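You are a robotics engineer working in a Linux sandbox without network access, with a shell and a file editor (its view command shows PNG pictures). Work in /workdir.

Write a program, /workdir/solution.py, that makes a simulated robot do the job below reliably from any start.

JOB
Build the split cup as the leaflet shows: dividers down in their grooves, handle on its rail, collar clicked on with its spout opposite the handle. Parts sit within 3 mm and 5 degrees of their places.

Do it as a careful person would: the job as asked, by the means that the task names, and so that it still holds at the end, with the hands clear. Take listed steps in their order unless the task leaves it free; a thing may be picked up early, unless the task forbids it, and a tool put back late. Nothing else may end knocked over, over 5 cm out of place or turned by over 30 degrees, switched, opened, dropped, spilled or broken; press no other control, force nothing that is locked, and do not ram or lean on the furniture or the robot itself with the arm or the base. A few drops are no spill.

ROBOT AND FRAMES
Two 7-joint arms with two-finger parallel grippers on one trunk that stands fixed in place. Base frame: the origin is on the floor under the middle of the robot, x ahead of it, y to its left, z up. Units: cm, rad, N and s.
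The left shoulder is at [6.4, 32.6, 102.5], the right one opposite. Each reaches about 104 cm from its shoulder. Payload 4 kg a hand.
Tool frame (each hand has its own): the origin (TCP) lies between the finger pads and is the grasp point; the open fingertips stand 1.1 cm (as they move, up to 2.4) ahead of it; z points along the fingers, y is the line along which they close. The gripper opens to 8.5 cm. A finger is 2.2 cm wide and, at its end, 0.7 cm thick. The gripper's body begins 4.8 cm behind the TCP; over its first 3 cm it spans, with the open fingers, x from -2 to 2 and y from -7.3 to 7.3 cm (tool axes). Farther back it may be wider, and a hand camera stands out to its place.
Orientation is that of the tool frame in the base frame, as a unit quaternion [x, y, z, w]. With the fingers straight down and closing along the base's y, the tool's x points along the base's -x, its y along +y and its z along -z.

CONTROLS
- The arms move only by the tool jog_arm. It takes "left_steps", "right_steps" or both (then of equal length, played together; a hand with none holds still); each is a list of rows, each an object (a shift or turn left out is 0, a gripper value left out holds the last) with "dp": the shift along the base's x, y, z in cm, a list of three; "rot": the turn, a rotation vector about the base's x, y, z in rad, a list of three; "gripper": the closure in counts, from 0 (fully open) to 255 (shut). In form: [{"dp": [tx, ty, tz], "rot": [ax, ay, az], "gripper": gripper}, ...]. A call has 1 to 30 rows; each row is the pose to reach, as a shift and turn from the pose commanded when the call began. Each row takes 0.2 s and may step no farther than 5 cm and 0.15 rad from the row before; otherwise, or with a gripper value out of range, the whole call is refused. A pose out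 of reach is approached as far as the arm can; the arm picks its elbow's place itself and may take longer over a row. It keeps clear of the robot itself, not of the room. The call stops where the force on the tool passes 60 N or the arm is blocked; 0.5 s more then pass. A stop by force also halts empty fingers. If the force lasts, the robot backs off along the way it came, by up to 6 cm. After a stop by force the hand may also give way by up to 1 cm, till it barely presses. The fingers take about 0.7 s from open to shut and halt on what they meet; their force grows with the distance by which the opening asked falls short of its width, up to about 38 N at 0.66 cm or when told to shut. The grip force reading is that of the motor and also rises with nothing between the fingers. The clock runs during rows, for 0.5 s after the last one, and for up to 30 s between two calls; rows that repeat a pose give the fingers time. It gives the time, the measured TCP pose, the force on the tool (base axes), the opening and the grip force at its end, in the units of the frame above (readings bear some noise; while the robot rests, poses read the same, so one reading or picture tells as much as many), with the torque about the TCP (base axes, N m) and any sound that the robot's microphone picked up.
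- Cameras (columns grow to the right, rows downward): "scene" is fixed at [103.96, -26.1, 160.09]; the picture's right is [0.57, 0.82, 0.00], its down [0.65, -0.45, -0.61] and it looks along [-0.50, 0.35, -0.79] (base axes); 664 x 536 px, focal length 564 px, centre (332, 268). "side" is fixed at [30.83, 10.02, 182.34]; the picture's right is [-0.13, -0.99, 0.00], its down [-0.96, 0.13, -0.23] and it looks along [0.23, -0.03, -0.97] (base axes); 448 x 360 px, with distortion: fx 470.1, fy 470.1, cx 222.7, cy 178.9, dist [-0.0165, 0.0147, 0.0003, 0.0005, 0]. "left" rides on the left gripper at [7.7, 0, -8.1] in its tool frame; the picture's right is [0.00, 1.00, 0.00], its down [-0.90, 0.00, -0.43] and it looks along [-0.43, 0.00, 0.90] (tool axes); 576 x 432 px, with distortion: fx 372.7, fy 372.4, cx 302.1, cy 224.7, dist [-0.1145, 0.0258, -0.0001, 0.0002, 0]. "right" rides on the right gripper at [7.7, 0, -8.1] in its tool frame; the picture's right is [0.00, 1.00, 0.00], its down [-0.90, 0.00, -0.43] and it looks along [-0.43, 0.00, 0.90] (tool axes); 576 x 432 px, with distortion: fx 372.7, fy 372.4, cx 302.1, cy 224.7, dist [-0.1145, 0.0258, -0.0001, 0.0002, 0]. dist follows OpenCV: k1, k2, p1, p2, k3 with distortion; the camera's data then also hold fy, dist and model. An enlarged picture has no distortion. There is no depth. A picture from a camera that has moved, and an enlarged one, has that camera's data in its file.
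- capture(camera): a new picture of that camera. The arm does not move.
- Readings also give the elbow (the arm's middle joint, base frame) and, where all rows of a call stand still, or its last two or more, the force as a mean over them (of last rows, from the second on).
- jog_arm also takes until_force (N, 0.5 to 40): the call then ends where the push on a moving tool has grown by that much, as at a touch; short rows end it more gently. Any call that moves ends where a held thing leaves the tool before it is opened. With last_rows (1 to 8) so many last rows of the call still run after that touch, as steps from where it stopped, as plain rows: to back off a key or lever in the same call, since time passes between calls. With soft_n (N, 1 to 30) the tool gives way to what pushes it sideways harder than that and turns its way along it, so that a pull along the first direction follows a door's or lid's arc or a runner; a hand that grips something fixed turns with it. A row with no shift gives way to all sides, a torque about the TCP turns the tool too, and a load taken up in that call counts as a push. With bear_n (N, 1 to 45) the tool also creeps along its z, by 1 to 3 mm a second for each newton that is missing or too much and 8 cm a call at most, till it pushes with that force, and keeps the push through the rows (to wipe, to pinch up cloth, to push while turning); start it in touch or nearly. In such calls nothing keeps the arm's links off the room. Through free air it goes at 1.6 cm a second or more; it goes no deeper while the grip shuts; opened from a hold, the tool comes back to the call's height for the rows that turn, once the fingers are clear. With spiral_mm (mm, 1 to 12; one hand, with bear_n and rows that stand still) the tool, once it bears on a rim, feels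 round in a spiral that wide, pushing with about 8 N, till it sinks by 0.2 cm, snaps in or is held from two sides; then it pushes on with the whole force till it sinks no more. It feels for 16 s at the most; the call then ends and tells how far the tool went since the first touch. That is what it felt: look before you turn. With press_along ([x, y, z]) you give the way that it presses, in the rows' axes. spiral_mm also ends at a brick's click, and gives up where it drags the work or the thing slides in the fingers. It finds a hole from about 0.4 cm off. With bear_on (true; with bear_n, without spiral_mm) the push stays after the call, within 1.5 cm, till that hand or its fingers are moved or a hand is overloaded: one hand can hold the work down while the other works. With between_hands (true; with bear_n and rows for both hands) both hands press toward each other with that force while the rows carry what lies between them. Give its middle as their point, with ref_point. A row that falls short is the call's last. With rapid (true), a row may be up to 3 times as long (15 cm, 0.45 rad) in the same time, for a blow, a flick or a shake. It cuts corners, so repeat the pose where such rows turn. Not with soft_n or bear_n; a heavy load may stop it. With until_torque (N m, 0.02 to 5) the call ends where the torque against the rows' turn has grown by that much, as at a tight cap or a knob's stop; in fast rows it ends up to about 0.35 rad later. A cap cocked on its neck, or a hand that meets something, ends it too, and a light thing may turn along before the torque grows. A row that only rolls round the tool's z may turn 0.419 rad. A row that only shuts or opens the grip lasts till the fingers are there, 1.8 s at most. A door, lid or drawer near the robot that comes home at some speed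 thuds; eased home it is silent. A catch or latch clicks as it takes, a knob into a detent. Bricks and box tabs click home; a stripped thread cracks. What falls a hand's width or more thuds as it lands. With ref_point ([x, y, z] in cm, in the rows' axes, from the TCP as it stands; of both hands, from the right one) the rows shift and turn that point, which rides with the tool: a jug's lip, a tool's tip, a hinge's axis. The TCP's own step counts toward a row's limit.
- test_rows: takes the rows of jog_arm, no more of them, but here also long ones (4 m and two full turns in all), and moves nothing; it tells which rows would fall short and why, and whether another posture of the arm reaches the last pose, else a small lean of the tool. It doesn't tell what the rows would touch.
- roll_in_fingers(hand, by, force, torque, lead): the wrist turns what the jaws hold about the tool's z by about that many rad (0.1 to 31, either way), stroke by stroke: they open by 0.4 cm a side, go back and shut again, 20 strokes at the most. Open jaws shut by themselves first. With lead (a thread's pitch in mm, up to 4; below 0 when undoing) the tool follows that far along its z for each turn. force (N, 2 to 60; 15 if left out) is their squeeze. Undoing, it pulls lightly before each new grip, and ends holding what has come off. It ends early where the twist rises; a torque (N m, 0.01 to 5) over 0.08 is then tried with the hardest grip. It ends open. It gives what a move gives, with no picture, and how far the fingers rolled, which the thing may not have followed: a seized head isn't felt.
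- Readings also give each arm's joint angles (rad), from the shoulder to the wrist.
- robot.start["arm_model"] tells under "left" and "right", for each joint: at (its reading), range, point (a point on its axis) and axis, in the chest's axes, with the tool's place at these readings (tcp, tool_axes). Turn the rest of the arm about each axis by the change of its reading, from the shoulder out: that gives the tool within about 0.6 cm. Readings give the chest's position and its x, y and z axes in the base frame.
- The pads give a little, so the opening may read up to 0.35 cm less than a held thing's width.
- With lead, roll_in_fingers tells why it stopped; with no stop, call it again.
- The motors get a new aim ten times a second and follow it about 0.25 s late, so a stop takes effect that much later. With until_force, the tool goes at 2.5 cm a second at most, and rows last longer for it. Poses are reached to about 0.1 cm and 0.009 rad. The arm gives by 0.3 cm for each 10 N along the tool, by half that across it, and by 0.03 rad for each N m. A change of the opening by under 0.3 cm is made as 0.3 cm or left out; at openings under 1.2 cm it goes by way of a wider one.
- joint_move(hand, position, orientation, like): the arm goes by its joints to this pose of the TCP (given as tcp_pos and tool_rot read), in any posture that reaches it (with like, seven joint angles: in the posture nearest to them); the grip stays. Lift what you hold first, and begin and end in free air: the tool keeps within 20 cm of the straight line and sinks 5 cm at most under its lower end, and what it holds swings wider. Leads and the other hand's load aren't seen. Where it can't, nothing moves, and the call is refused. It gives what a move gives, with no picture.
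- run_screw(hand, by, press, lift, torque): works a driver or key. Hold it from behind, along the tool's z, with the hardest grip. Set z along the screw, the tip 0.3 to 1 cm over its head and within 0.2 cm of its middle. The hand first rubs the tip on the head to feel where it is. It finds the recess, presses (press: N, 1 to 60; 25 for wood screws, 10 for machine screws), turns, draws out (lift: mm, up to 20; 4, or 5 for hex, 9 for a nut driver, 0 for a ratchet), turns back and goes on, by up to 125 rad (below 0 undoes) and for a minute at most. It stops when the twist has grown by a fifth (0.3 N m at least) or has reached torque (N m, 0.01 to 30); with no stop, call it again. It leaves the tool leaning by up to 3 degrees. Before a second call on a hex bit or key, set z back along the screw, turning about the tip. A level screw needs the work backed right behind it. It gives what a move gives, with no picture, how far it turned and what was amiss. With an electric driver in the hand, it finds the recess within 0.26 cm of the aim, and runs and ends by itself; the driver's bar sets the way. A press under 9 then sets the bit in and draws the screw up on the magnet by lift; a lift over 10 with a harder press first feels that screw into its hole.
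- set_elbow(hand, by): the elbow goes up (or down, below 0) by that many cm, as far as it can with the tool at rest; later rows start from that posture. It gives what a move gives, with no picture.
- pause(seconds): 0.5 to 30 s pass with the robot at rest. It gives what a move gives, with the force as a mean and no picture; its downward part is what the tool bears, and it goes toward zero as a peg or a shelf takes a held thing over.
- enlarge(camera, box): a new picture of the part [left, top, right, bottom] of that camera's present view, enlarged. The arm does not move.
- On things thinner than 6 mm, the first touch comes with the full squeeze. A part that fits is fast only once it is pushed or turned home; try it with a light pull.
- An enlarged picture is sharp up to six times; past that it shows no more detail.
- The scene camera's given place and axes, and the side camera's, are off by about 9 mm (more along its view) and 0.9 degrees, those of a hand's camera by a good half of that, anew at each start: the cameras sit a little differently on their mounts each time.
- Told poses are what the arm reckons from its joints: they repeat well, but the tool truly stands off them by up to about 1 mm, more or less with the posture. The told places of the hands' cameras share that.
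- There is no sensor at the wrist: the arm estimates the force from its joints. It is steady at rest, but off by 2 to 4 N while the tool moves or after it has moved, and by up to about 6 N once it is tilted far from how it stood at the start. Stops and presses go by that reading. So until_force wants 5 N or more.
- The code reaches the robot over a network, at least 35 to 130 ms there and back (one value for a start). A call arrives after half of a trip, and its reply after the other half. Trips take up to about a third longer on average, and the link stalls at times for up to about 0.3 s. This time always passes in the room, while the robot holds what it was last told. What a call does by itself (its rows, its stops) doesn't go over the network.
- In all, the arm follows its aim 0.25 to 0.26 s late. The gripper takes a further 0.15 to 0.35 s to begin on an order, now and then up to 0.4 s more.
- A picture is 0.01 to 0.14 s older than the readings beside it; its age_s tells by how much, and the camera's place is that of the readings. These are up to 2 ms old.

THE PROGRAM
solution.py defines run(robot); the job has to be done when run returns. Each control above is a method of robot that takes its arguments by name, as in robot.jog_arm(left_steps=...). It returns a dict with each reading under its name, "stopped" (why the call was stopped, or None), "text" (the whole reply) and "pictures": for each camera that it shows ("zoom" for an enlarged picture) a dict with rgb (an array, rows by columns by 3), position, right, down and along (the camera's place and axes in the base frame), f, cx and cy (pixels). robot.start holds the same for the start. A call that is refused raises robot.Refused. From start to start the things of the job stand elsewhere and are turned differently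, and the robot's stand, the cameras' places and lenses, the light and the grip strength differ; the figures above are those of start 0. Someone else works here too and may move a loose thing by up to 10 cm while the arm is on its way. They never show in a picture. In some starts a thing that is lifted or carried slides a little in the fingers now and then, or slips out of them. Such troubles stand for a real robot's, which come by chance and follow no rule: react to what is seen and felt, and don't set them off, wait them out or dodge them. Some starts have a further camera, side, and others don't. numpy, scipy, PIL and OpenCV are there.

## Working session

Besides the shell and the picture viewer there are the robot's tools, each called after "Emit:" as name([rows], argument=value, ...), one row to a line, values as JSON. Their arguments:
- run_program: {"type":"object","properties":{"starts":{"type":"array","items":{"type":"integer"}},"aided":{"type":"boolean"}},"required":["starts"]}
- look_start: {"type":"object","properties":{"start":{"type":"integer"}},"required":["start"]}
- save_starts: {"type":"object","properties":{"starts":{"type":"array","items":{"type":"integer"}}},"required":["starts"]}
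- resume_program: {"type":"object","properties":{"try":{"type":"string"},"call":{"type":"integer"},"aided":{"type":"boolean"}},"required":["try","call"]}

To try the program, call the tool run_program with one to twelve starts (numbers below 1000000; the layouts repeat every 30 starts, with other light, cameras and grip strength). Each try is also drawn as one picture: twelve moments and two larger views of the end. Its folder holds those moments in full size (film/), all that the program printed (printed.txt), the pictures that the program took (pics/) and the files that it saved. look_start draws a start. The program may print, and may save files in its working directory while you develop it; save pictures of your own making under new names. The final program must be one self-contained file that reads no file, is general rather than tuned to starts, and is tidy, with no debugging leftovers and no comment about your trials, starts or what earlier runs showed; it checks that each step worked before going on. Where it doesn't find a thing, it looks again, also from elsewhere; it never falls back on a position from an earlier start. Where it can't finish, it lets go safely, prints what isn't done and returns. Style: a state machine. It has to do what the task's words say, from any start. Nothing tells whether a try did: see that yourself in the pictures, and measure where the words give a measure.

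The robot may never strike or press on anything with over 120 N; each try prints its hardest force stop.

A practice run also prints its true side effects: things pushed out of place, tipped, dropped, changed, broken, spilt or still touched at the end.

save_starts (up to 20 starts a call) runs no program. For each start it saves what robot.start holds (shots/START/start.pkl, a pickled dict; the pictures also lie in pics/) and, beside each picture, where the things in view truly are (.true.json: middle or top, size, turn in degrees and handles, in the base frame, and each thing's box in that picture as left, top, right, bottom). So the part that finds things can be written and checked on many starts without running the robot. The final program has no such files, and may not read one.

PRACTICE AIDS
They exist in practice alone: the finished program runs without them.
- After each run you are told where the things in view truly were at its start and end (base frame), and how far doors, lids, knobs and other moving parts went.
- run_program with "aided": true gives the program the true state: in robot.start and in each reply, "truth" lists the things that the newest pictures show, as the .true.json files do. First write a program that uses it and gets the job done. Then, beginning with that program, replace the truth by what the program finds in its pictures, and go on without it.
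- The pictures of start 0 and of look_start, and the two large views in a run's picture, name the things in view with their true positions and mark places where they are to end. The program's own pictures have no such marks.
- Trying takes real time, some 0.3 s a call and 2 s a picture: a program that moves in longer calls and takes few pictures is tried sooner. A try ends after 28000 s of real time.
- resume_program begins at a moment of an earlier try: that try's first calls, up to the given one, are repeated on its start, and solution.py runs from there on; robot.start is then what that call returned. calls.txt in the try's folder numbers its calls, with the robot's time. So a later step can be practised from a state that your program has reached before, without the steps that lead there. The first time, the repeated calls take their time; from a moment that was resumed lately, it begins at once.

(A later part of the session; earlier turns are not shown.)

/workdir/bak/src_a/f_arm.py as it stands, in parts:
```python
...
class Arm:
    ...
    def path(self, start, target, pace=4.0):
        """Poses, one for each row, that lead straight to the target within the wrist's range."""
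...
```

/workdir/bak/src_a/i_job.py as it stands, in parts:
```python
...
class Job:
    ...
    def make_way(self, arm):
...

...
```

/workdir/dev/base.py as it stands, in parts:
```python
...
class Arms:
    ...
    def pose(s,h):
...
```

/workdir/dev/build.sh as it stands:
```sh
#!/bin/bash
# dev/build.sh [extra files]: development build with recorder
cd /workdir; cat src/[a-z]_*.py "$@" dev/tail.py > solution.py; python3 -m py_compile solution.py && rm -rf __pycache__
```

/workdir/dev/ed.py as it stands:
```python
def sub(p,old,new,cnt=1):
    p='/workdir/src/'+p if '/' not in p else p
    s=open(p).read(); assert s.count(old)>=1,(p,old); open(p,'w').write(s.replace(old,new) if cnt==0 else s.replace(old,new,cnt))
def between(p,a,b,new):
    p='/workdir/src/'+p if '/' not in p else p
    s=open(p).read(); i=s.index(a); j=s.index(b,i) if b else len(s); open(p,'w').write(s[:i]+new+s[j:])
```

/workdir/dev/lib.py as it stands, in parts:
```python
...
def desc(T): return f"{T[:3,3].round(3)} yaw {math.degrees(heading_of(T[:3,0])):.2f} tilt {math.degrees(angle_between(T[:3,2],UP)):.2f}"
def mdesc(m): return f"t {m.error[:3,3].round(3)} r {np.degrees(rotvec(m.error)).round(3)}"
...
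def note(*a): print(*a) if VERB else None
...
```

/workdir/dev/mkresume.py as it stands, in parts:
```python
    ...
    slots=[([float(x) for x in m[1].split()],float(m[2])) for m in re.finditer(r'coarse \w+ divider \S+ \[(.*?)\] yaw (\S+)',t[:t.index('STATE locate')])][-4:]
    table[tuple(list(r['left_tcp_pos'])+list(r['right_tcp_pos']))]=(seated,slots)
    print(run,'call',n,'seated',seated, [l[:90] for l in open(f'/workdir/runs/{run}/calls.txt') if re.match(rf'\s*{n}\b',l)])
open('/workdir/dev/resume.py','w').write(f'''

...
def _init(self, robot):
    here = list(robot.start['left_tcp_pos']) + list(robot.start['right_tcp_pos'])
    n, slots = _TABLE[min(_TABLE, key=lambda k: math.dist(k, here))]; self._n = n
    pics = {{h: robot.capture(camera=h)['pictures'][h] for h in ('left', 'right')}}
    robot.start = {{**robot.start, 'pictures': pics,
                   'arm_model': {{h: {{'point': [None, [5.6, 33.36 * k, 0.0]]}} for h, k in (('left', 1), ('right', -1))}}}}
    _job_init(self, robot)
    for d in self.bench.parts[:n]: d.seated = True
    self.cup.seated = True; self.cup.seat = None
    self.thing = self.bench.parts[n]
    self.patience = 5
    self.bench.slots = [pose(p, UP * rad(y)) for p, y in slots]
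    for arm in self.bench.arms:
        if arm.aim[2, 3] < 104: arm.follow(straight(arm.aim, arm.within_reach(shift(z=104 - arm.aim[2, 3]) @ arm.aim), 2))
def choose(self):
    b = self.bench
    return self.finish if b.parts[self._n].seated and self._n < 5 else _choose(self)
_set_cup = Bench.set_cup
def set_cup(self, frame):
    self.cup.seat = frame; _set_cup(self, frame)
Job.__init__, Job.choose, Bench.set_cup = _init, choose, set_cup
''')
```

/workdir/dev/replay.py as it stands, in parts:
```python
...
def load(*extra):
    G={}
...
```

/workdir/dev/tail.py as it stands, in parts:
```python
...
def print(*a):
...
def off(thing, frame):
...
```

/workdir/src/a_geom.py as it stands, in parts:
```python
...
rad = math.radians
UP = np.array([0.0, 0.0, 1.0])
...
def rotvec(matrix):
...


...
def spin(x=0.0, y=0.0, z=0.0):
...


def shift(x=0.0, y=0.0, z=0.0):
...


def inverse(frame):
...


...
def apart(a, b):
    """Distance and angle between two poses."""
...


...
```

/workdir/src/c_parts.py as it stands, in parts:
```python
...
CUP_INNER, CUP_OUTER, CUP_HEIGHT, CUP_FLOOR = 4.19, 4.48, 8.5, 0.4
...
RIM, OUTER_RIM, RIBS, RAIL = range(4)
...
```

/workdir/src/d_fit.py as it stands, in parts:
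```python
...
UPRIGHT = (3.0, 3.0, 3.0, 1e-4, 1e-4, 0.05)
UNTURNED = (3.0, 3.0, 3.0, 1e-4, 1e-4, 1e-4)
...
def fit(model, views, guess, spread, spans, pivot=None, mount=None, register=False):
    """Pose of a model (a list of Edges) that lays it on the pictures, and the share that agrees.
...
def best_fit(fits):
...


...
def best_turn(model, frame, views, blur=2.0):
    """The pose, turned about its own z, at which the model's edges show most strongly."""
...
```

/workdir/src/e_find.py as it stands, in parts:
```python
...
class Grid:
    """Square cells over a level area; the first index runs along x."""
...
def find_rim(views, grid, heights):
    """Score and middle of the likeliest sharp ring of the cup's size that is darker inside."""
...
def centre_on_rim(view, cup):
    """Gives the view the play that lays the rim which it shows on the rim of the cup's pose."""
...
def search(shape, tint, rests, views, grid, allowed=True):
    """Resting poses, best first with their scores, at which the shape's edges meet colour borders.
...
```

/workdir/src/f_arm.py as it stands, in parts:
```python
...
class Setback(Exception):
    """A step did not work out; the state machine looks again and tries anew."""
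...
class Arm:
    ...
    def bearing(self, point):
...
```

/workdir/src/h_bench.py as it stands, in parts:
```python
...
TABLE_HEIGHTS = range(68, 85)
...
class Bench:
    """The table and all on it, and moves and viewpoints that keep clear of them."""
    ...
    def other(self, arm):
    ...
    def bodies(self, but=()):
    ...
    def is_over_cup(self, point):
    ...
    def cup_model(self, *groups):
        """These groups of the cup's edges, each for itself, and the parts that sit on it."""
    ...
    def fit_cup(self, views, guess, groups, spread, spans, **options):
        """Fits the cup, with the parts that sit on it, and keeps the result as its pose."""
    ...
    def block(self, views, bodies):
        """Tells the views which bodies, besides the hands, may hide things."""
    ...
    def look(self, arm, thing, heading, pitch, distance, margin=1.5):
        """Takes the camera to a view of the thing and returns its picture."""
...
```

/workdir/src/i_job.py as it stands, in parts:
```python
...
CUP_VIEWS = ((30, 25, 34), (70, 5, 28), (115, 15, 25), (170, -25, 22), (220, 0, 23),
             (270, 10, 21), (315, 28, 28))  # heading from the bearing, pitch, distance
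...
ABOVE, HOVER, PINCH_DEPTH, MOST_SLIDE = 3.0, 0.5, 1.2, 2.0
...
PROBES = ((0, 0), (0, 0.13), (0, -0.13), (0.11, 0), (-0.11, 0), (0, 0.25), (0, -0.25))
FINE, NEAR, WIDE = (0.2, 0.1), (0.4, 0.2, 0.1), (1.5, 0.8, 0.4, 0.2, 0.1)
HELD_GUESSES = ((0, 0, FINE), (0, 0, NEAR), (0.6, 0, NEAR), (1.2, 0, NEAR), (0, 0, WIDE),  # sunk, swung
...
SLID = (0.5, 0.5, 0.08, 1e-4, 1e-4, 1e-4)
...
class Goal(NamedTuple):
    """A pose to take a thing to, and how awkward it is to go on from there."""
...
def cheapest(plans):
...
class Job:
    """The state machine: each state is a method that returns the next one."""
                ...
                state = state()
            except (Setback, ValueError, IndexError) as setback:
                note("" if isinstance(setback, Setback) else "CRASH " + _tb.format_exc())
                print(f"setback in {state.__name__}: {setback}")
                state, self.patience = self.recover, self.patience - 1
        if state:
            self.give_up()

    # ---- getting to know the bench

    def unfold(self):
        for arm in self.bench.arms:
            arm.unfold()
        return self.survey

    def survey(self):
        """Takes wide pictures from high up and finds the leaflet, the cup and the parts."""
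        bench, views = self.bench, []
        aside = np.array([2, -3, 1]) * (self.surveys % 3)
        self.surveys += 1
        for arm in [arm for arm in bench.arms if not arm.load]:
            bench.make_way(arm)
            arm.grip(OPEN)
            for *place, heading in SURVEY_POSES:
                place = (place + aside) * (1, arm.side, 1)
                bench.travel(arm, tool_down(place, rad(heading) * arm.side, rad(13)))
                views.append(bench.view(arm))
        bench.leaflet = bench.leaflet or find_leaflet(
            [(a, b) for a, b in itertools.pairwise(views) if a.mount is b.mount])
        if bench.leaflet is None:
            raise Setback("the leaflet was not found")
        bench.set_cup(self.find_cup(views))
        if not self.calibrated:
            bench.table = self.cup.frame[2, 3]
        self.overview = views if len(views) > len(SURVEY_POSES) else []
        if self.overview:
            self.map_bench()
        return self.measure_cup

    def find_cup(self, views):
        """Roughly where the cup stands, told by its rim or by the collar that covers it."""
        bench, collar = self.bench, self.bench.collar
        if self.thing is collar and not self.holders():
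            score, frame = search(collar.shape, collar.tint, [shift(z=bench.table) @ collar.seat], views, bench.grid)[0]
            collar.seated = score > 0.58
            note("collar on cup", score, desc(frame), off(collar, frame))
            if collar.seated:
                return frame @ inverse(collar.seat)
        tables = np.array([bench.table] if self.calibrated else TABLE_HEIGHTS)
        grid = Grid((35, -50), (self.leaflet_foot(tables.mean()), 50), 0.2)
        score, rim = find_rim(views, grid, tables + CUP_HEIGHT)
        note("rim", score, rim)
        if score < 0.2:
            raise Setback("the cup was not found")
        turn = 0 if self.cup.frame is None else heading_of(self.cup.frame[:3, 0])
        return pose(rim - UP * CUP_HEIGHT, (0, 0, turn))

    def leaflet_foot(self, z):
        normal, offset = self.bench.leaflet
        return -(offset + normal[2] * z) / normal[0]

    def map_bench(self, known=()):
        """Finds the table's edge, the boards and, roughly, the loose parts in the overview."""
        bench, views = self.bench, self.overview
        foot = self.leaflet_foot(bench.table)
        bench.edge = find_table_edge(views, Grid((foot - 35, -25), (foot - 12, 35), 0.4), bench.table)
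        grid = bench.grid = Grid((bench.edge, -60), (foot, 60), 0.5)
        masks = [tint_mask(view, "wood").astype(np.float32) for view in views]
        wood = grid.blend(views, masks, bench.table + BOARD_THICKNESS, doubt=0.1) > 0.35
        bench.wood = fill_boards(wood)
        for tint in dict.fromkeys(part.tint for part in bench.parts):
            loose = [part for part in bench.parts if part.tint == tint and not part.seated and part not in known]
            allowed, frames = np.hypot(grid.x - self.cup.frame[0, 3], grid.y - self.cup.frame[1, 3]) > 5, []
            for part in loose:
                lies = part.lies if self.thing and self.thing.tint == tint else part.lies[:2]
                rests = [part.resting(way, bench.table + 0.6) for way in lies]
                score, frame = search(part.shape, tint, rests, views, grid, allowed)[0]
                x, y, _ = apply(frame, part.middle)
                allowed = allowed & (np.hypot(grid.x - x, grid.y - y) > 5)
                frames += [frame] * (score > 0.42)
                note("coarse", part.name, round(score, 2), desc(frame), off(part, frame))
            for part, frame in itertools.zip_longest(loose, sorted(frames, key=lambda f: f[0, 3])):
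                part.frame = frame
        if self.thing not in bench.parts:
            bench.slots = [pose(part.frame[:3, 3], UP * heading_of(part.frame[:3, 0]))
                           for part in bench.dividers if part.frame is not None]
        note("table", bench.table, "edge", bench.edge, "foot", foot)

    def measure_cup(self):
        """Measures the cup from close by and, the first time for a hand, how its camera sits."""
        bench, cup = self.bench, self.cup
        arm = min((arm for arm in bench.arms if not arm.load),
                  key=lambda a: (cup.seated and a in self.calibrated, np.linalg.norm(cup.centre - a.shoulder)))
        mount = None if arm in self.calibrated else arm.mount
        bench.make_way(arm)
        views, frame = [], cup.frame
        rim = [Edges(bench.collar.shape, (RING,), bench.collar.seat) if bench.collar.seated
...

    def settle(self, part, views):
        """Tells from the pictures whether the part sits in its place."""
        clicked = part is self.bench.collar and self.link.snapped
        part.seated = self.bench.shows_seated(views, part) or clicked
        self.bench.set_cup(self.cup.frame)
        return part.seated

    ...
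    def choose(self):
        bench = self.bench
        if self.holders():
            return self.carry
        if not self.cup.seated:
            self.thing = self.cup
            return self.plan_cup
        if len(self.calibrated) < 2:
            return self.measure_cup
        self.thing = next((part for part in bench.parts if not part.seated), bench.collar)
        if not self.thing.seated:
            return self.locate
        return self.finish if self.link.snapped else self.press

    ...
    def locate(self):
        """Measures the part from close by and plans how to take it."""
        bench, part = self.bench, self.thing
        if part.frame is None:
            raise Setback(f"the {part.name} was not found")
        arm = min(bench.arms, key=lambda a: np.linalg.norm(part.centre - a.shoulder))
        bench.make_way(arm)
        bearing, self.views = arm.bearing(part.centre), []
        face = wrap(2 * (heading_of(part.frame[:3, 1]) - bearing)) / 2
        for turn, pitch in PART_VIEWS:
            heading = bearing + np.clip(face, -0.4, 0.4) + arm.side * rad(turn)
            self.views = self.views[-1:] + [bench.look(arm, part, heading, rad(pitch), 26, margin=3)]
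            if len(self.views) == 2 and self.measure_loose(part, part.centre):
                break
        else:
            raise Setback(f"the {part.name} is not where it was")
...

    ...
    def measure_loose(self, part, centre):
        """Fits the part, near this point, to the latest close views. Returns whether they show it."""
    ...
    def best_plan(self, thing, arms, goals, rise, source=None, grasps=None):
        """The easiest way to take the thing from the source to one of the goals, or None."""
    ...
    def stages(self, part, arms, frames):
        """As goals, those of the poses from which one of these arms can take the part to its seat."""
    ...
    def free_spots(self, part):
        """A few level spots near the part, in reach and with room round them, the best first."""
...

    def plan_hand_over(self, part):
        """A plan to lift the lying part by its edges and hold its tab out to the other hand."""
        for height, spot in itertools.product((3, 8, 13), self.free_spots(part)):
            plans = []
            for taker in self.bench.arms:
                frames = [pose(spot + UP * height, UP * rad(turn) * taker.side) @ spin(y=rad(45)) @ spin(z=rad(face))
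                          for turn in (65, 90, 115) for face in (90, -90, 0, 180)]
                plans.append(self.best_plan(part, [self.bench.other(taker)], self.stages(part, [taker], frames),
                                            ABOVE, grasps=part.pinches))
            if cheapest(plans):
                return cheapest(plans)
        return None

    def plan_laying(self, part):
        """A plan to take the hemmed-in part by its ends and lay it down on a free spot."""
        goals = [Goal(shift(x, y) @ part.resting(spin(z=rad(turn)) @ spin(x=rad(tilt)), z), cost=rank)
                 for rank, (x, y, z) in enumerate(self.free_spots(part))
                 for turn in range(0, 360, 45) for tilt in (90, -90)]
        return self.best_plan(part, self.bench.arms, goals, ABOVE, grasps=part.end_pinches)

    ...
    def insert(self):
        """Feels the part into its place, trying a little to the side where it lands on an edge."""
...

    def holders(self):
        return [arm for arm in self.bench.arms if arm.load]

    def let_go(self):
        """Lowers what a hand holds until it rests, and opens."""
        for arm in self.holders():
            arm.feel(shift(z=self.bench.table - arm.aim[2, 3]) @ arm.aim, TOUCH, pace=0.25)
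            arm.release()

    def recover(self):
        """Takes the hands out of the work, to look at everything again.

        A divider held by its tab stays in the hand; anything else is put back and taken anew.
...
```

```bash
cd /workdir && grep -v "coarse" runs/033_start33/notes.txt | cut -c1-200 | head -40;  grep "view\|rim\|mount" runs/028_start33/notes.txt | cut -c1-150 | sed -n 17,40p
```

```text
[3] STATE unfold teal divider t 143.1
[5] STATE survey teal divider t 150.9
[33] rim 0.23387175798416138 [61.2  0.  84.5]
[33] table 76.0 edge 54.49018379644734 foot 78.29018379644734
[33] STATE measure_cup teal divider t 175.7
[37] view 0.51 [61.18  0.14 75.58] yaw 0.0 tilt 0.0 t [-0.    0.01 -0.03] r [ 0.09 -0.02 -0.02]
[40] view 0.53 [61.28  0.26 75.58] yaw 0.0 tilt 0.0 t [0.08 0.09 0.08] r [ 0.11  0.04 -0.01]
[43] view 0.52 [61.18  0.08 75.91] yaw 0.0 tilt 0.0 t [-0.13  0.27 -0.18] r [0.09 0.07 0.02]
[46] view 0.52 [61.15  0.03 76.  ] yaw 0.0 tilt 0.0 t [-0.2   0.36 -0.27] r [0.15 0.12 0.01]
[50] view 0.53 [61.14  0.04 76.03] yaw 0.0 tilt 0.0 t [-0.23  0.34 -0.3 ] r [ 0.1   0.19 -0.08]
[53] view 0.52 [61.14  0.04 76.02] yaw 0.0 tilt 0.0 t [-0.23  0.35 -0.29] r [ 0.12  0.18 -0.03]
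[56] view 0.52 [61.13  0.04 76.02] yaw 0.0 tilt 0.0 t [-0.23  0.37 -0.28] r [0.2  0.16 0.02]
[56] mount right t [-0.19  0.37 -0.29] r [0.18 0.07 0.05] 0.35 [61.13  0.04 76.03] yaw -114.9 tilt 0.0 <off [-0.11  0.12  0.08] 0.1 true tilt 0>
[56] check teal divider 0.03 t [ 0.1  -0.   -0.06] r [ 0.   0.  -0.7] <off [ 3.51 -0.83 -2.94] -47.6 true tilt 90>
[56] loose teal divider [(1.0), (1.0)] [63.28  2.47 84.58] yaw -68.2 tilt 89.9 <off [-0.04  0.11 -0.01] -0.2 true tilt 90>
[56] table 76.02644037213348 edge 54.50495263800262 foot 78.30495263800262
[56] STATE choose teal divider t 198.3
[56] STATE measure_cup teal divider t 198.3
[63] view 0.41 [58.14  0.35 76.08] yaw -114.9 tilt 0.0 t [-0.01  0.02  0.33] r [1.16 0.33 1.5 ]
[63] 
>> setback in measure_cup: the cup is not where it was
[63] STATE recover teal divider t 221.6
[65] STATE survey teal divider t 225.6
[89] rim 0.2221466302871704 [61.4   0.2  84.53]
[89] table 76.02644037213348 edge 54.50495263800262 foot 78.30495263800262
[89] STATE measure_cup teal divider t 247.7
[95] view 0.51 [61.82 -0.04 75.74] yaw -114.9 tilt 0.0 t [ 0.01 -0.   -0.06] r [0.   0.06 0.07]
[98] view 0.52 [61.3  -0.12 76.  ] yaw -114.9 tilt 0.0 t [-0.1  -0.12 -0.61] r [0.02 0.08 0.1 ]
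[101] view 0.0 [55.28  4.23 80.2 ] yaw -114.9 tilt 0.0 t [2.16 0.04 5.27] r [-0.34  0.43  0.14]
[101] 
>> setback in measure_cup: the cup is not where it was
[101] STATE recover teal divider t 260.5
[103] STATE survey teal divider t 264.9
[126] rim 0.22133445739746094 [61.4   0.2  84.53]
[126] table 76.02644037213348 edge 54.50495263800262 foot 78.30495263800262
[126] STATE measure_cup teal divider t 288.1
[132] view 0.51 [61.82 -0.06 75.75] yaw -114.9 tilt 0.0 t [ 0.01 -0.   -0.06] r [-0.05  0.07  0.08]
[135] view 0.52 [61.26 -0.1  76.  ] yaw -114.9 tilt 0.0 t [-0.07 -0.14 -0.61] r [-0.02  0.11  0.12]
[138] view 0.04 [56.66  2.43 78.32] yaw -114.9 tilt 0.0 t [ 1.29 -0.53  1.76] r [-0.03  0.46  0.05]
[138] 
[87] mount left t [ 0.13 -0.13 -0.63] r [ 0.01 -0.21  0.37] 0.97 [61.28  0.06 75.99] yaw -115.3 tilt 0.0 <off [ 0.03 -0.05  0.04] -0.3 true tilt 0>
[133] rim 0.2374936193227768 [61.    0.2  84.49]
[136] view 0.53 [61.1  -0.01 75.99] yaw -115.3 tilt 0.0 t [-0.18  0.41 -0.3 ] r [0.26 0.02 0.1 ]
[139] view 0.52 [61.14  0.01 75.99] yaw -115.3 tilt 0.0 t [-0.18  0.41 -0.3 ] r [0.26 0.02 0.1 ]
[142] view 0.52 [61.15  0.03 75.99] yaw -115.3 tilt 0.0 t [-0.18  0.41 -0.3 ] r [0.26 0.02 0.1 ]
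[142] mount right t [-0.18  0.41 -0.3 ] r [0.26 0.02 0.1 ] 0.28 [61.15  0.03 75.99] yaw -114.9 tilt 0.0 <off [-0.09  0.11  0.04] 0.1 true tilt 0>
[189] rim 0.23830071091651917 [61.    0.   84.49]
[192] view 0.51 [61.1  -0.02 75.99] yaw -114.9 tilt 0.0 t [-0.18  0.41 -0.3 ] r [0.26 0.02 0.1 ]
[195] view 0.52 [61.12  0.01 75.98] yaw -114.9 tilt 0.0 t [-0.18  0.41 -0.3 ] r [0.26 0.02 0.1 ]
[198] view 0.52 [61.15  0.02 75.98] yaw -114.9 tilt 0.0 t [-0.18  0.41 -0.3 ] r [0.26 0.02 0.1 ]
[198] mount right t [-0.18  0.41 -0.3 ] r [0.26 0.02 0.1 ] 0.25 [61.15  0.01 75.97] yaw -114.9 tilt 0.0 <off [-0.09  0.1   0.02] 0.1 true tilt 0>
[244] rim 0.24272359907627106 [61.   -0.2  84.49]
[247] view 0.51 [61.11  0.01 76.01] yaw -114.9 tilt 0.0 t [-0.18  0.41 -0.3 ] r [0.26 0.02 0.1 ]
[250] view 0.52 [61.13  0.03 76.01] yaw -114.9 tilt 0.0 t [-0.18  0.41 -0.3 ] r [0.26 0.02 0.1 ]
[253] view 0.52 [61.13  0.03 76.  ] yaw -114.9 tilt 0.0 t [-0.18  0.41 -0.3 ] r [0.26 0.02 0.1 ]
[253] mount right t [-0.18  0.41 -0.3 ] r [0.26 0.02 0.1 ] 0.26 [61.13  0.03 76.01] yaw -116.2 tilt 0.0 <off [-0.12  0.12  0.06] -1.2 true tilt 0>
[311] rim 0.22176936268806458 [61.    0.2  84.49]
[314] view 0.58 [61.13 -0.03 75.99] yaw -115.3 tilt 0.0 t [-0.18  0.41 -0.3 ] r [0.26 0.02 0.1 ]
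[317] view 0.58 [61.13 -0.   76.  ] yaw -115.3 tilt 0.0 t [-0.18  0.41 -0.3 ] r [0.26 0.02 0.1 ]
[320] view 0.57 [61.13 -0.   76.  ] yaw -115.3 tilt 0.0 t [-0.18  0.41 -0.3 ] r [0.26 0.02 0.1 ]
[320] mount right t [-0.18  0.41 -0.3 ] r [0.26 0.02 0.1 ] 0.38 [61.13  0.   76.01] yaw -115.1 tilt 0.0 <off [-0.12  0.09  0.06] -0.1 true tilt 0>
[390] rim 0.39112499356269836 [61.   -0.2  84.49]
[393] view 0.79 [61.17 -0.03 76.  ] yaw -115.1 tilt 0.0 t [-0.18  0.41 -0.3 ] r [0.26 0.02 0.1 ]
[396] view 0.92 [61.17 -0.02 76.  ] yaw -115.1 tilt 0.0 t [-0.18  0.41 -0.3 ] r [0.26 0.02 0.1 ]
```

```bash
cd /workdir && for f in runs/02[78]_*/notes.txt runs/03*/notes.txt; do grep -A9 "\] pinch" $f | grep "pinch\|gripped\|held \|setback\|set down" | cut -c1-130 | sed "s|^|$(echo $f | cut -d/ -f2) |"; done; grep "held \|route\|INJECT" runs/028_start28/notes.txt | cut -c1-160; grep -n "" runs/028_start28/notes.txt | awk -F'[][]' '$2>=128 && $2<=160' | cut -c1-200
```

```text
027_start15 [99] pinch True t [ 0.01 -0.08  0.29] r [ 0.41  0.06 -0.23] 7.15 [-3.3 -1.1  2.4]
027_start15 [100] gripped 6.21 40.7 [0.1 0.2 3.8] t [ 0.02 -0.21 -0.02] r [ 0.63 -0.    0.12]
027_start15 [107] held 0.99 moved t [0.11 0.05 0.13] r [-0.1  -2.23  0.81] to seat False <off [-0.01 -0.08  0.02] 0.2 true tilt 45> [(0.99), (
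028_start16 [254] pinch False t [-0.   -0.06  1.15] r [ 0.07 -0.21 -0.04] 7.11 [-1.5  0.1 -1.4]
028_start16 [255] gripped 6.19 33.4 [-1.3  0.3 -1.1] t [-0.05 -0.06  1.14] r [-0.05 -0.3   0.01]
028_start16 [262] held 1.0 moved t [-0.01  0.13  0.03] r [ 0.14 -0.79 -0.81] to seat False <off [-0.09  0.14  0.07] -0.3 true tilt 45> [(1.0),
028_start16 [401] pinch True t [-0.02  0.04  0.32] r [-0.2  -0.11  0.12] 7.11 [-0.1  0.4  2.7]
028_start16 [402] gripped 6.24 32.1 [-1.5  2.2  6.5] t [0.05 0.09 0.02] r [-0.09  0.37  0.02]
028_start16 [403]    ! jog_arm ['stopped in row 3 (right hand): the held thing left the tool; the commanded pose is now the measured one']
028_start16 >> setback in pick: the right arm did not get to [48. -9. 82.]
028_start16 >> setback in recover: the pink divider has slipped out of the fingers
028_start16 [459] pinch True t [-0.01 -0.02  0.33] r [-0.14  0.07 -0.11] 7.17 [-1.5  0.   2.6]
028_start16 [460] gripped 6.19 34.0 [-1.6  1.2  6.3] t [ 0.04  0.06 -0.  ] r [-0.14  0.07 -0.05]
028_start16 [463]    ! jog_arm ['stopped in row 10 (right hand): the held thing left the tool; the commanded pose is now the measured one']
028_start16 >> setback in hand_over: the right arm did not get to [55. -4. 84.]
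028_start16 [522] pinch False t [ 0.02 -0.03  1.22] r [-0.06 -0.1  -0.01] 7.11 [0.1 0.7 2.5]
028_start16 [523] gripped 6.16 33.6 [0.  0.6 2.7] t [ 0.03 -0.04  1.17] r [-0.06  0.01 -0.01]
028_start16 [527] held 1.0 moved t [-0.04 -0.01 -0.01] r [ 0.11 -0.23  0.31] to seat False <off [-0.1   0.11  0.02] 0.1 true tilt 45> [(1.0), 
028_start31 [213] pinch True t [-0.    0.03  0.27] r [-0.04  0.12 -0.23] 8.53 [-1.3  2.8  3.2]
028_start31 [214] gripped 7.99 30.3 [0.2 2.3 5.1] t [-0.01  0.08  0.02] r [ 0.18  0.16 -0.23]
028_start31 [218] held 1.0 moved t [ 0.05  0.04 -0.01] r [-0.11  0.5  -0.06] to seat False <off [-0.08 -0.1  -0.12] 0.0 true tilt 44> [(1.0), 
031_start28 [99] pinch True t [-0.07 -0.05  0.27] r [ 0.32 -0.17  0.12] 6.73 [-1.2 -1.7  1.6]
031_start28 [100] gripped 5.93 33.7 [-2.2  1.   3.6] t [ 0.05 -0.12  0.02] r [ 0.31  0.18 -0.21]
031_start28 [105]    ! jog_arm ['heard: thud', 'stopped in row 4 (left hand): the held thing left the tool; the commanded pose is now the meas
031_start28 >> setback in hand_over: the pink divider has slipped out of the fingers
031_start28 [156] pinch True t [ 0.06 -0.06  0.33] r [ 0.41 -0.19 -0.01] 7.12 [-1.3 -1.9  1.5]
031_start28 [157] gripped 6.33 32.6 [-1.8  0.   4.7] t [ 0.1  -0.12  0.01] r [ 0.22  0.08 -0.24]
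031_start28 [161]    ! jog_arm ['heard: thud', 'stopped in row 12 (left hand): the held thing left the tool; the commanded pose is now the mea
031_start28 >> setback in hand_over: the pink divider has slipped out of the fingers
031_start28 [214] pinch True t [0.06 0.05 0.59] r [-0.59 -0.17  0.08] 8.51 [-0.3  0.7  1.8]
031_start28 [215] gripped 7.92 33.9 [-1.2 -1.   3.9] t [0.2  0.13 0.31] r [-0.42  0.13  0.1 ]
031_start28 [222] set down True t [-0.02  0.04  0.12] r [-0.78  0.13  0.11] 7.92
031_start28 [241] pinch True t [0.05 0.03 0.28] r [-0.04 -0.06  0.07] 7.12 [-0.1  1.5  2.5]
031_start28 [242]    ! jog_arm ['stopped in row 1 (right hand): the held thing left the tool; the commanded pose is now the measured one']
031_start28 [242] gripped 0.0 23.9 [-0.8 -0.3  2.1] t [ 0.    0.32 -0.75] r [-0.29 -0.08  0.07]
031_start28 >> setback in pick: the fingers did not close on the pink divider
031_start28 [301] pinch True t [-0.01  0.15  0.04] r [-0.26 -0.    0.38] 6.19 [-0.1  1.1  3. ]
031_start28 [302] gripped 6.19 29.3 [-0.2  1.9  6. ] t [-0.02  0.17  0.01] r [-0.16 -0.04  0.23]
031_start28 [306]    ! jog_arm ['stopped in row 19 (right hand): the held thing left the tool; the commanded pose is now the measured one']
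031_start28 >> setback in hand_over: the pink divider has slipped out of the fingers
032_start32 [99] pinch True t [0.01 0.02 0.35] r [ 0.1  -0.03 -0.04] 8.52 [-1.   1.1  2.8]
032_start32 [100] gripped 7.88 32.9 [-0.2  2.6  4.3] t [ 0.06 -0.05  0.09] r [ 0.18 -0.12 -0.03]
032_start32 [108] set down False t [ 0.01 -0.03  0.06] r [ 0.18  0.02 -0.01] 7.88
032_start32 [128] pinch True t [-0.08  0.02  0.35] r [ 0.03  0.15 -0.13] 8.52 [ 0.3 -1.   4.5]
032_start32 [129] gripped 8.0 31.4 [ 1.3 -0.3  5.8] t [-0.01 -0.01  0.07] r [ 0.02  0.38 -0.24]
032_start32 [133] held 1.0 moved t [ 0.04 -0.03  0.05] r [-0.1   0.13  0.04] to seat False <off [-0.02  0.1   0.01] -0.2 true tilt 45> [(1.0),
[4] INJECT {'name': np.str_('pink divider'), 'rows': 11, 'done': False}
[61] route [[12.4, 11.5, 10.1], [10.9, 12.2, 10.1]]
[111] route [[8.2, 32.8, 15.3], [16.4, 20.5, 15.3], [16.4, 20.5, 15.3], [16.4, 20.5, 22.2], [7.9, 13.6, 22.2]]
[121] held 0.99 moved t [-0.02 -0.01 -0.01] r [-0.11  0.02  0.16] to seat t [-0.06 -0.12 11.24] r [-0.11  0.01  0.05] <off [-0.05  0.09  0.04] 0.2 true tilt 0> 
[125] held 0.98 moved t [-0.01 -0.02  0.03] r [-0.05 -0.18 -0.14] to seat t [ 0.05 -0.06  8.63] r [-0.16 -0.16 -0.05] <off [-0.03  0.09  0.02] 0.0 true tilt 0> 
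[152] route [[15.8, 45.0, 15.2], [9.5, 24.8, 15.2], [9.5, 24.8, 15.2], [9.5, 24.8, 22.2], [6.2, 14.3, 22.2]]
[162] held 0.97 moved t [ 0.35 -0.76 -2.06] r [-3.85 -0.82 -0.08] to seat t [ 0.35 -0.77  9.17] r [-3.56 -0.59 -0.36] <off [-0.    0.03 -0.06] 0.0 true tilt 4> 
[166] held 0.98 moved t [0.   0.05 0.04] r [0.18 0.1  0.  ] to seat t [ 0.05 -0.08  8.67] r [-0.08 -0.06  0.1 ] <off [-0.05  0.01 -0.04] 0.3 true tilt 0> [(0.98
[194] route [[7.2, 44.4, 15.2], [15.1, 18.5, 15.2], [15.1, 18.5, 15.2], [15.1, 18.5, 22.2], [9.4, 13.0, 22.2]]
[195] INJECTED at [66.52 29.49 80.45] yaw 94.9 tilt 0.5
65:[128] lower 6.8 (0, 0) False t [ 0.06 -0.09  6.86] r [-0.16 -0.16 -0.05] [ 0.1 -0.8 -1.2] [0.14 0.01 0.1 ]
66:[129] lower -0.3 (0, 0) False t [ 0.06 -0.02  0.04] r [ 0.07 -0.03 -0.05] [-2.1 -1.5  2.9] [ 0.22 -0.15  0.14]
67:[131] STATE check teal divider t 180.0
68:[133] cup 0.94 t [ 0.02 -0.03 -0.02] r [-0.    0.    0.06] <off [0.03 0.04 0.06] 0.1 true tilt 0>
69:[133] check teal divider 0.98 t [ 0.05  0.   -0.01] r [-0.  0.  0.] <off [-0.03  0.05  0.  ] 0.1 true tilt 0>
70:[136] STATE choose teal divider t 185.2
71:[136] STATE locate teal divider t 185.2
72:[143] loose teal divider [(0.88), (0.88)] [70.53 45.03 76.75] yaw 94.2 tilt 0.1 <off [ 0.03  0.12 -0.15] 0.2 true tilt 0>
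73:[143] STATE pick teal divider t 194.9
74:[143] plan left 0.33 grasp t [-0.   0.  10.7] r [  0. 180.   0.] goal [60.84 14.33 76.41] yaw -113.9 tilt 0.0
75:[147] before grasp 1.0 t [-0.02  0.03 -0.  ] r [ 0.   -0.    0.03] <off [ 0.    0.1  -0.15] 0.3 true tilt 0>
76:[150] gripped 0.25 28.0 [-1.4  0.   0.1] t [ 0.02  0.02 -0.07] r [ 0.13  0.13 -0.12]
77:[151] lifted 0.25 [-2.2  0.2 -2.1]
78:[151] STATE carry teal divider t 205.4
79:[151] STATE align teal divider t 205.4
80:[152] route [[15.8, 45.0, 15.2], [9.5, 24.8, 15.2], [9.5, 24.8, 15.2], [9.5, 24.8, 22.2], [6.2, 14.3, 22.2]]
```

```bash
cd /workdir && python3 - <<'E'
import pickle,numpy as np
s,log=pickle.load(open('/workdir/runs/031_start28/rec.pkl','rb'))
for i in list(range(235,246))+list(range(295,307)):
    n,k,r=log[i-1]
    if isinstance(r,dict) and 't' in r:
        st=k.get('right_steps') or []
        print(i,n,len(st),{a:np.round(b,2).tolist() for a,b in st[-1].items()} if st else '',r['t'],r['right_tcp_pos'],r['right_finger_gap'],r['right_gripper_force'],r['right_wrist_force'],(r['stopped'] or '')[:60])
E
```

```text
235 jog_arm 3 {'gripper': 43} 629.4 [59.9, -2.17, 93.16] 7.12 0.0 [-0.1, 0.5, -0.1] 
237 jog_arm 3 {'dp': [0.11, -0.8, -10.39], 'rot': [0.02, 0.03, 0.17]} 630.9 [60.02, -2.94, 82.75] 7.12 0.1 [-0.8, 0.7, -0.3] 
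239 jog_arm 1 {'dp': [-0.03, -0.05, 0.03], 'rot': [0.0, -0.0, 0.0]} 631.9 [60.03, -2.92, 82.78] 7.12 0.0 [-0.7, 0.7, -0.3] 
240 jog_arm 8 {'dp': [-0.02, -0.0, -4.0], 'rot': [0.0, 0.0, 0.0]} 634.3 [59.96, -2.96, 78.81] 7.12 0.1 [-0.3, 1.1, 1.3] 
241 jog_arm 8 {'dp': [-0.0, -0.0, -1.2], 'rot': [-0.0, -0.0, 0.0]} 636.1 [59.99, -2.93, 78.53] 7.12 0.3 [-0.1, 1.5, 2.5] stopped in row 6 (right hand): the force on the tool changed
242 jog_arm 3 {'gripper': 255} 638.5 [60.23, -2.76, 79.56] 0.0 23.9 [-0.8, -0.3, 2.1] stopped in row 1 (right hand): the held thing left the tool;
243 jog_arm 3 {'gripper': 43} 640.5 [60.26, -2.76, 79.46] 7.12 0.0 [0.2, 1.1, 0.0] 
244 jog_arm 3 {'dp': [0.01, 0.0, 4.0], 'rot': [-0.0, -0.0, -0.0]} 641.7 [60.24, -2.76, 83.45] 7.12 0.0 [-0.7, 0.8, 0.6] 
245 jog_arm 1 {'dp': [-0.24, -0.17, -0.92], 'rot': [-0.0, 0.01, -0.0]} 642.5 [60.1, -2.94, 82.56] 7.12 0.0 [0.4, 1.2, 0.5] 
295 jog_arm 3 {'gripper': 43} 710.7 [59.49, -3.1, 92.96] 7.12 0.2 [0.2, 0.6, 1.1] 
297 jog_arm 3 {'dp': [1.14, -1.67, -10.1], 'rot': [0.02, 0.02, 0.2]} 712.0 [60.6, -4.74, 82.85] 7.12 0.1 [0.6, 1.3, 0.5] 
299 jog_arm 1 {'dp': [-0.05, -0.03, 0.06], 'rot': [0.0, 0.0, -0.0]} 713.0 [60.57, -4.76, 82.83] 7.12 0.3 [0.7, 1.4, 0.6] 
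300 jog_arm 9 {'dp': [-0.01, -0.01, -4.0], 'rot': [-0.0, -0.0, 0.0]} 715.4 [60.61, -4.81, 78.86] 7.12 0.1 [-0.4, 0.0, 0.7] 
301 jog_arm 8 {'dp': [-0.0, -0.0, -1.2], 'rot': [0.0, 0.0, -0.0]} 717.4 [60.66, -4.72, 78.78] 6.19 0.9 [-0.1, 1.1, 3.0] stopped in row 7 (right hand): the force on the tool changed
302 jog_arm 3 {'gripper': 255} 719.0 [60.69, -4.71, 78.81] 6.19 29.3 [-0.2, 1.9, 6.0] 
303 jog_arm 8 {'dp': [0.0, 0.0, 5.2], 'rot': [0.0, -0.0, -0.0]} 721.2 [60.54, -4.82, 83.71] 6.19 29.4 [-0.2, 1.4, 1.1] 
304 jog_arm 1 {'dp': [0.12, 0.1, 0.27], 'rot': [0.0, -0.01, -0.0]} 722.0 [60.69, -4.71, 84.01] 6.19 29.2 [-0.5, 0.8, 0.6] 
306 jog_arm 20 {'dp': [-0.44, 2.02, 0.68], 'rot': [-0.09, 0.73, -2.42]} 726.6 [60.26, -2.84, 84.52] 1.16 1.0 [0.4, 2.1, 0.9] stopped in row 19 (right hand): the held thing left the tool
```

```bash
cd /workdir && cat > /tmp/e3.py <<'E'
import sys; sys.path.insert(0,'/workdir/dev')
from ed import *
J='i_job.py'
sub(J,'''            self.map_bench()
        return self.measure_cup
''','''            self.map_bench()
        return self.inspect if self.nearest(self.cup, self.free_arms()) in self.calibrated else self.calibrate
''')
sub(J,'for arm in [arm for arm in bench.arms if not arm.load]:','for arm in self.free_arms():')
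between(J,'    def find_cup(','    def leaflet_foot(','''    def find_cup(self, views):
        """Roughly where the cup stands, told by its rim or by the collar that covers it."""
        bench, collar, last_seen = self.bench, self.bench.collar, self.cup.frame
        if self.thing is collar and not self.holders():
            on_rim = [shift(z=bench.table) @ collar.seat]
            score, frame = search(collar.shape, collar.tint, on_rim, views, bench.grid)[0]
            note("collar on cup", score, desc(frame), off(collar, frame))
            if score > 0.58:
                return frame @ inverse(collar.seat)
        tables = np.array([bench.table] if self.calibrated else TABLE_HEIGHTS)
        grid = Grid((35, -50), (self.leaflet_foot(tables.mean()), 50), 0.2)
        score, rim = find_rim(views, grid, tables + CUP_HEIGHT)
        note("rim", score, rim)
        if score > 0.2:
            return pose(rim - UP * CUP_HEIGHT, (0, 0, 0) if last_seen is None else rotvec(last_seen))
        if self.thing in bench.parts:
            return last_seen  # a part may lie on the rim; the close look tells
        raise Setback("the cup was not found")

''')
between(J,'    def measure_cup(','    def settle(','''    def calibrate(self):
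        """Goes round the empty cup with a hand's camera, to measure it and how that camera sits."""
        bench, cup, views = self.bench, self.cup, []
        arm = self.nearest(cup, [arm for arm in bench.arms if arm not in self.calibrated])
        bench.make_way(arm)
        for standpoint in CUP_VIEWS:
            views.append(self.look_at_cup(arm, *standpoint, margin=1.5))
            bench.block(views, [])
            centre_on_rim(views[-1], cup.frame)
            frame, _ = fit(bench.cup_model(RIM), views, cup.frame, UNTURNED, ROUGH, mount=arm.mount)
            agreement = fit(bench.cup_model(RIM), views[-1:], frame, SLID, FINE)[1]
            note("view", round(agreement, 2), desc(frame), mdesc(arm.mount.error))
            if agreement < 0.5:
                arm.mount.error = np.eye(4)
                raise Setback("the cup is not where it was")
            bench.set_cup(frame)
        self.measure_cup(views, arm.mount)
        bench.table = cup.frame[2, 3]
        self.calibrated.append(arm)
        self.map_bench()
        return self.choose

    def inspect(self):
        """Measures the cup anew from close by, and sees whether the part in work is in or on it."""
        bench, cup, part = self.bench, self.cup, self.thing
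        arm = self.nearest(cup, self.free_arms())
        bench.make_way(arm)
        views = self.views = [self.look_at_cup(arm, *standpoint, margin=4) for standpoint in CUP_VIEWS[:3]]
        missing = part in bench.parts and not self.holders()
        if missing:
            part.seated, part.frame = False, None
            self.measure_loose(part, cup.centre)
        bench.block(views, bench.bodies(but=(cup,)))
        frame, agreement = best_fit([fit(model, views, cup.frame, UNTURNED, ROUGH)
                                     for model in (bench.cup_model(RIM)[:1], bench.cup_model(RIM))])
        note("inspect", round(agreement, 2), desc(frame))
        if agreement < 0.45:
            raise Setback("the cup is not where it was")
        bench.set_cup(frame)
        self.measure_cup(views)
        on_cup = missing and (self.settle(part, views) or part.frame is not None)
        self.map_bench(known=[part] * on_cup)
        return self.choose

    def look_at_cup(self, arm, turn, pitch, distance, margin):
        heading = arm.bearing(self.cup.centre) + arm.side * rad(turn)
        return self.bench.look(arm, self.cup, heading, rad(pitch), distance, margin)

    def measure_cup(self, views, mount=None):
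        """Finds how the cup is turned, and then its exact pose."""
        bench, cup, groups = self.bench, self.cup, (RIM, RIBS)
        bench.block(views, [(cup.shape, cup.frame)])
        turned = best_turn(bench.cup_model(RIBS, RAIL), cup.frame, views)
        turned, _ = best_fit([bench.fit_cup(views, turned @ spin(z=turn), groups, UPRIGHT, (0.15,))
                              for turn in (0, 0.05, -0.05)])
        frame, agreement = bench.fit_cup(views, turned, groups, UPRIGHT, (0.15, 0.1), mount=mount)
        note("mount", views[0].mount is bench.arms[0].mount and "left" or "right", mdesc(views[0].mount.error), round(agreement, 2), desc(frame), off(cup, frame))
        if cup.seated and not any(part.seated for part in bench.parts) and self.thing is cup:
            cup.seated = apart(cup.frame, cup.seat)[0] < 3

''')
sub(J,'''        if cup.seated and not any(part.seated for part in bench.parts) and self.thing is cup:
            cup.seated = apart(cup.frame, cup.seat)[0] < 3
''','')
sub(J,'''        bench = self.bench
        if self.holders():
            return self.carry
        if not self.cup.seated:
            self.thing = self.cup
            return self.plan_cup
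        if len(self.calibrated) < 2:
            return self.measure_cup
''','''        bench, cup, self.overview = self.bench, self.cup, []
        if self.holders():
            return self.carry
        empty = not any(part.frame is not None and bench.is_over_cup(part.centre) for part in bench.parts)
        if cup.seat is None or (empty and apart(cup.frame, cup.seat)[0] > 3):
            self.thing = cup
            return self.plan_cup
        if len(self.calibrated) < 2:
            return self.calibrate
''')
sub(J,'''        if self.overview:
            self.map_bench()
        return self.inspect''','''        self.map_bench()
        return self.inspect''')
sub(J,'''        bench, views = self.bench, self.overview
''','''        bench, views = self.bench, self.overview
        if not views:
            return
''')
sub(J,'''FINE, NEAR, WIDE = (0.2, 0.1), (0.4, 0.2, 0.1), (1.5, 0.8, 0.4, 0.2, 0.1)''','''FINE, NEAR, ROUGH, WIDE = (0.2, 0.1), (0.4, 0.2, 0.1), (0.6, 0.4, 0.2), (1.5, 0.8, 0.4, 0.2, 0.1)''')
sub(J,'arm = min(bench.arms, key=lambda a: np.linalg.norm(part.centre - a.shoulder))','arm = self.nearest(part, bench.arms)')
sub(J,'''    def holders(self):
        return [arm for arm in self.bench.arms if arm.load]

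''','')
sub(J,'''    # ---- getting to know the bench
''','''    def holders(self):
        return [arm for arm in self.bench.arms if arm.load]

    def free_arms(self):
        return [arm for arm in self.bench.arms if not arm.load]

    @staticmethod
    def nearest(thing, arms):
        return min(arms, key=lambda arm: math.dist(thing.centre, arm.shoulder))

    # ---- getting to know the bench
''')
between(J,'    def plan_hand_over(','    def plan_laying(','''    def plan_hand_over(self, part):
        """A plan to lift the fallen part and hold its tab out to the other hand, close by."""
        bench, (x, y, _) = self.bench, part.centre
        spots = [np.array([max(x, bench.edge + 8), y, bench.table + 1]), *self.free_spots(part)]
        places = [spot + UP * height for spot in spots for height in (3, 6, 9, 13)]
        for place in sorted(places, key=lambda place: math.dist(place, part.centre) + place[2]):
            plans = []
            for taker in bench.arms:
                frames = [pose(place, UP * rad(turn) * taker.side) @ spin(y=rad(45)) @ spin(z=rad(face))
                          @ shift(z=-3) for turn in (65, 90, 115) for face in (90, -90, 0, 180)]
                goals = [goal._replace(cost=goal.cost + 2 * apart(goal.frame, part.frame)[1])
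                         for goal in self.stages(part, [taker], frames)]
                plans.append(self.best_plan(part, [bench.other(taker)], goals, ABOVE, grasps=part.pinches))
            if cheapest(plans):
                return cheapest(plans)
        return None

''')
E
python3 /tmp/e3.py; grep -n "cup.seated\|cup.seat\b" src/*.py dev/*.py
```

```text
src/i_job.py:236:        if cup.seat is None or (empty and apart(cup.frame, cup.seat)[0] > 3):
src/i_job.py:253:        self.cup.seat = pose(spots[np.argmin(reach + 2 * np.maximum(0, 12 - room))], (0, 0, RAIL_HEADING))
src/i_job.py:254:        self.plan = self.best_plan(self.cup, self.calibrated, [Goal(self.cup.seat)], rise=1.5)
src/i_job.py:455:        self.cup.seated |= self.thing is self.cup
dev/mkresume.py:27:    self.cup.seated = True; self.cup.seat = None
dev/mkresume.py:38:    self.cup.seat = frame; _set_cup(self, frame)
dev/resume.py:14:    self.cup.seated = True; self.cup.seat = None
dev/resume.py:25:    self.cup.seat = frame; _set_cup(self, frame)
dev/resume15.py:11:    self.cup.seated = True; self.cup.seat = pose((56, 10, 76))
dev/x_geo.py:7:        self.cup.seated = True
```

```bash
cd /workdir && cat > /tmp/e4.py <<'E'
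import sys; sys.path.insert(0,'/workdir/dev')
from ed import *
J='i_job.py'
sub(J,'''        self.cup.seated |= self.thing is self.cup
''','')
sub(J,'''(empty and apart(cup.frame, cup.seat)[0] > 3)''','''(empty and any(np.greater(apart(cup.frame, cup.seat), (3, rad(20)))))''')
sub(J,'(3, 6, 9, 13)','(5, 8, 11, 15)')
sub(J,'''        spots = [np.array([max(x''','''        if not self.best_plan(part, bench.arms, [Goal(part.frame)], 0, grasps=part.pinches):
            return None
        spots = [np.array([max(x''')
p='/workdir/dev/mkresume.py'
sub(p,"=(seated,slots)","""=(seated,slots,{m[1]:([float(x) for x in m[2].split()],[float(x) for x in m[3].split()]) for m in re.finditer(r'mount (\\w+) t \\[(.*?)\\] r \\[(.*?)\\]',t)},[([float(x) for x in m[2].split()],float(m[3])) for m in re.finditer(r'\\[(\\d+)\\] mount .*?r \\[.*?\\] \\S+ \\[(.*?)\\] yaw (\\S+)',t) if int(m[1])<=n][-1])""")
sub(p,"n, slots = ","n, slots, mounts, cup = ")
sub(p,"""    self.cup.seated = True; self.cup.seat = None
""","""    for arm in self.bench.arms:
        arm.mount.error = pose(mounts[arm.name][0], np.radians(mounts[arm.name][1])); self.calibrated.append(arm)
    self.bench.set_cup(pose(cup[0], UP * rad(cup[1]))); self.cup.seat = self.cup.frame; self.bench.table = cup[0][2]
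    self.bench.grid = Grid((45, -60), (80, 60), 0.5)
""")
sub(p,"""_set_cup = Bench.set_cup
def set_cup(self, frame):
    self.cup.seat = frame; _set_cup(self, frame)
Job.__init__, Job.choose, Bench.set_cup = _init, choose, set_cup""","Job.__init__, Job.choose = _init, choose")
E
python3 /tmp/e4.py; python3 dev/mkresume.py 028_start19 028_start21 028_start28 028_start32 028_start33 028_start26 && dev/build.sh dev/resume.py; sed -n 1,12p dev/resume.py | cut -c1-900
```

```text
028_start19 call 205 seated 2 ['205 298.9 s jog_arm\n']
028_start21 call 197 seated 2 ['197 287.1 s jog_arm\n']
028_start28 call 196 seated 2 ['196 271.0 s jog_arm\n']
028_start32 call 114 seated 0 ['114 156.3 s jog_arm\n']
028_start33 call 108 seated 0 ['108 141.7 s jog_arm\n']
028_start26 call 333 seated 5 ['333 463.6 s jog_arm\n']


# dev only: begin from a resumed try, and stop when the part in work is seated
_TABLE = {(61.96, 14.59, 91.17, 36.08, -46.1, 108.02): (2, [([65.15, 31.5, 76.55], -90.0), ([57.15, 19.5, 76.55], -90.0), ([65.65, 20.0, 76.55], 90.0), ([56.65, 31.5, 76.55], -90.0)], {'left': ([0.29, 0.0, 1.0], [-0.15, -0.22, 0.6]), 'right': ([0.52, 0.19, -0.68], [-0.31, 0.17, -0.25])}, ([56.37, 0.87, 76.05], -114.9)), (74.93, 11.21, 91.36, 36.04, -45.97, 108.04): (2, [([68.56, 23.5, 76.6], -90.0), ([77.06, 35.5, 76.6], 90.0), ([68.56, 35.5, 76.6], -90.0), ([77.06, 23.5, 76.6], -90.0)], {'left': ([0.13, -0.35, 0.53], [-0.09, 0.11, 0.17]), 'right': ([-0.12, -0.41, -0.78], [-0.17, -0.2, 0.36])}, ([66.84, 6.9, 75.96], -114.8)), (66.53, 29.55, 91.1, 36.03, -45.75, 108.0): (2, [([63.18, 33.0, 76.6], -90.0), ([70.68, 45.5, 76.6], -90.0), ([71.68, 33.5, 76.6], -90.0), ([62.18, 44.5, 76.6], -90.0)], {'left': ([-0.1, -0.26, 0.27], [-0.04, 0.32, 0.06]), 'right': ([0.01, -0.24, -1.04], [-0.02, 0.4
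_job_init, _choose = Job.__init__, Job.choose
def _init(self, robot):
    here = list(robot.start['left_tcp_pos']) + list(robot.start['right_tcp_pos'])
    n, slots, mounts, cup = _TABLE[min(_TABLE, key=lambda k: math.dist(k, here))]; self._n = n
    pics = {h: robot.capture(camera=h)['pictures'][h] for h in ('left', 'right')}
    robot.start = {**robot.start, 'pictures': pics,
                   'arm_model': {h: {'point': [None, [5.6, 33.36 * k, 0.0]]} for h, k in (('left', 1), ('right', -1))}}
    _job_init(self, robot)
```

Emit:
resume_program(try="028_start33", call=108, aided=true)

```text
start 33: the program ran to its end; ended at 258 s after 86 calls; force stops 0; side effects: none; picture: runs/034_start33/film.png
truly, at the start (base frame, cm): white split cup middle [68.0, -4.8, 80.2], turned 143.0 degrees; narrow pink divider middle [61.2, 27.2, 82.2], turned -91.0 degrees; wide teal divider middle [61.0, 15.6, 82.2], turned -91.0 degrees; wide teal divider middle [69.7, 27.1, 82.2], turned -91.0 degrees; narrow pink divider middle [69.5, 15.5, 82.2], turned -91.0 degrees; purple cup handle middle [61.6, -19.1, 79.4], turned 23.0 degrees; grey spout collar middle [70.2, -37.2, 78.2], turned 134.0 degrees; divider stand middle [65.1, 21.4, 77.6], turned -91.0 degrees
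truly, at the end (base frame, cm): white split cup middle [61.0, -0.6, 80.2], turned -115.0 degrees; narrow pink divider middle [61.2, 27.2, 82.2], turned -91.0 degrees; wide teal divider middle [62.1, -0.5, 81.7], turned 65.0 degrees; wide teal divider middle [69.7, 27.1, 82.2], turned -91.0 degrees; narrow pink divider middle [69.5, 15.5, 82.2], turned -91.0 degrees; purple cup handle middle [61.6, -19.1, 79.4], turned 23.0 degrees; grey spout collar middle [70.2, -37.2, 78.2], turned 134.0 degrees
the split cup is built
cpu 16
```

Emit:
resume_program(try="028_start28", call=196, aided=true)

```text
start 28: the program ran to its end; ended at 807 s after 352 calls; force stops 0; side effects: none; picture: runs/035_start28/film.png
truly, at the start (base frame, cm): white split cup middle [67.0, 15.9, 80.2], turned 173.0 degrees; narrow pink divider middle [62.0, 44.3, 82.2], turned -86.0 degrees; wide teal divider middle [62.8, 32.7, 82.2], turned -86.0 degrees; wide teal divider middle [70.5, 44.9, 82.2], turned -86.0 degrees; narrow pink divider middle [71.3, 33.3, 82.2], turned -86.0 degrees; purple cup handle middle [71.1, 3.1, 79.4], turned 159.0 degrees; grey spout collar middle [67.8, -17.8, 78.2], turned -170.0 degrees; divider stand middle [66.4, 38.8, 77.6], turned -86.0 degrees; cup parts board middle [65.3, -6.5, 76.4], turned -87.0 degrees
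truly, at the end (base frame, cm): white split cup middle [61.0, 13.4, 80.2], turned -116.0 degrees; narrow pink divider middle [63.6, 12.8, 81.7], turned -116.0 degrees; wide teal divider middle [62.0, 13.5, 81.7], turned 64.0 degrees; wide teal divider middle [60.4, 14.3, 81.7], turned 64.0 degrees; narrow pink divider middle [72.1, 27.9, 82.2], turned -84.0 degrees; purple cup handle middle [71.1, 3.1, 79.4], turned 159.0 degrees; grey spout collar middle [67.8, -17.8, 78.2], turned -170.0 degrees; divider stand middle [66.7, 38.6, 77.6], turned -85.0 degrees
setback in pick: the fingers did not close on the pink divider
setback in pick: the fingers did not close on the pink divider
setback in hand_over: the pink divider has slipped out of the fingers
setback in hand_over: the pink divider cannot be handed over
the split cup is built
cpu 85
```

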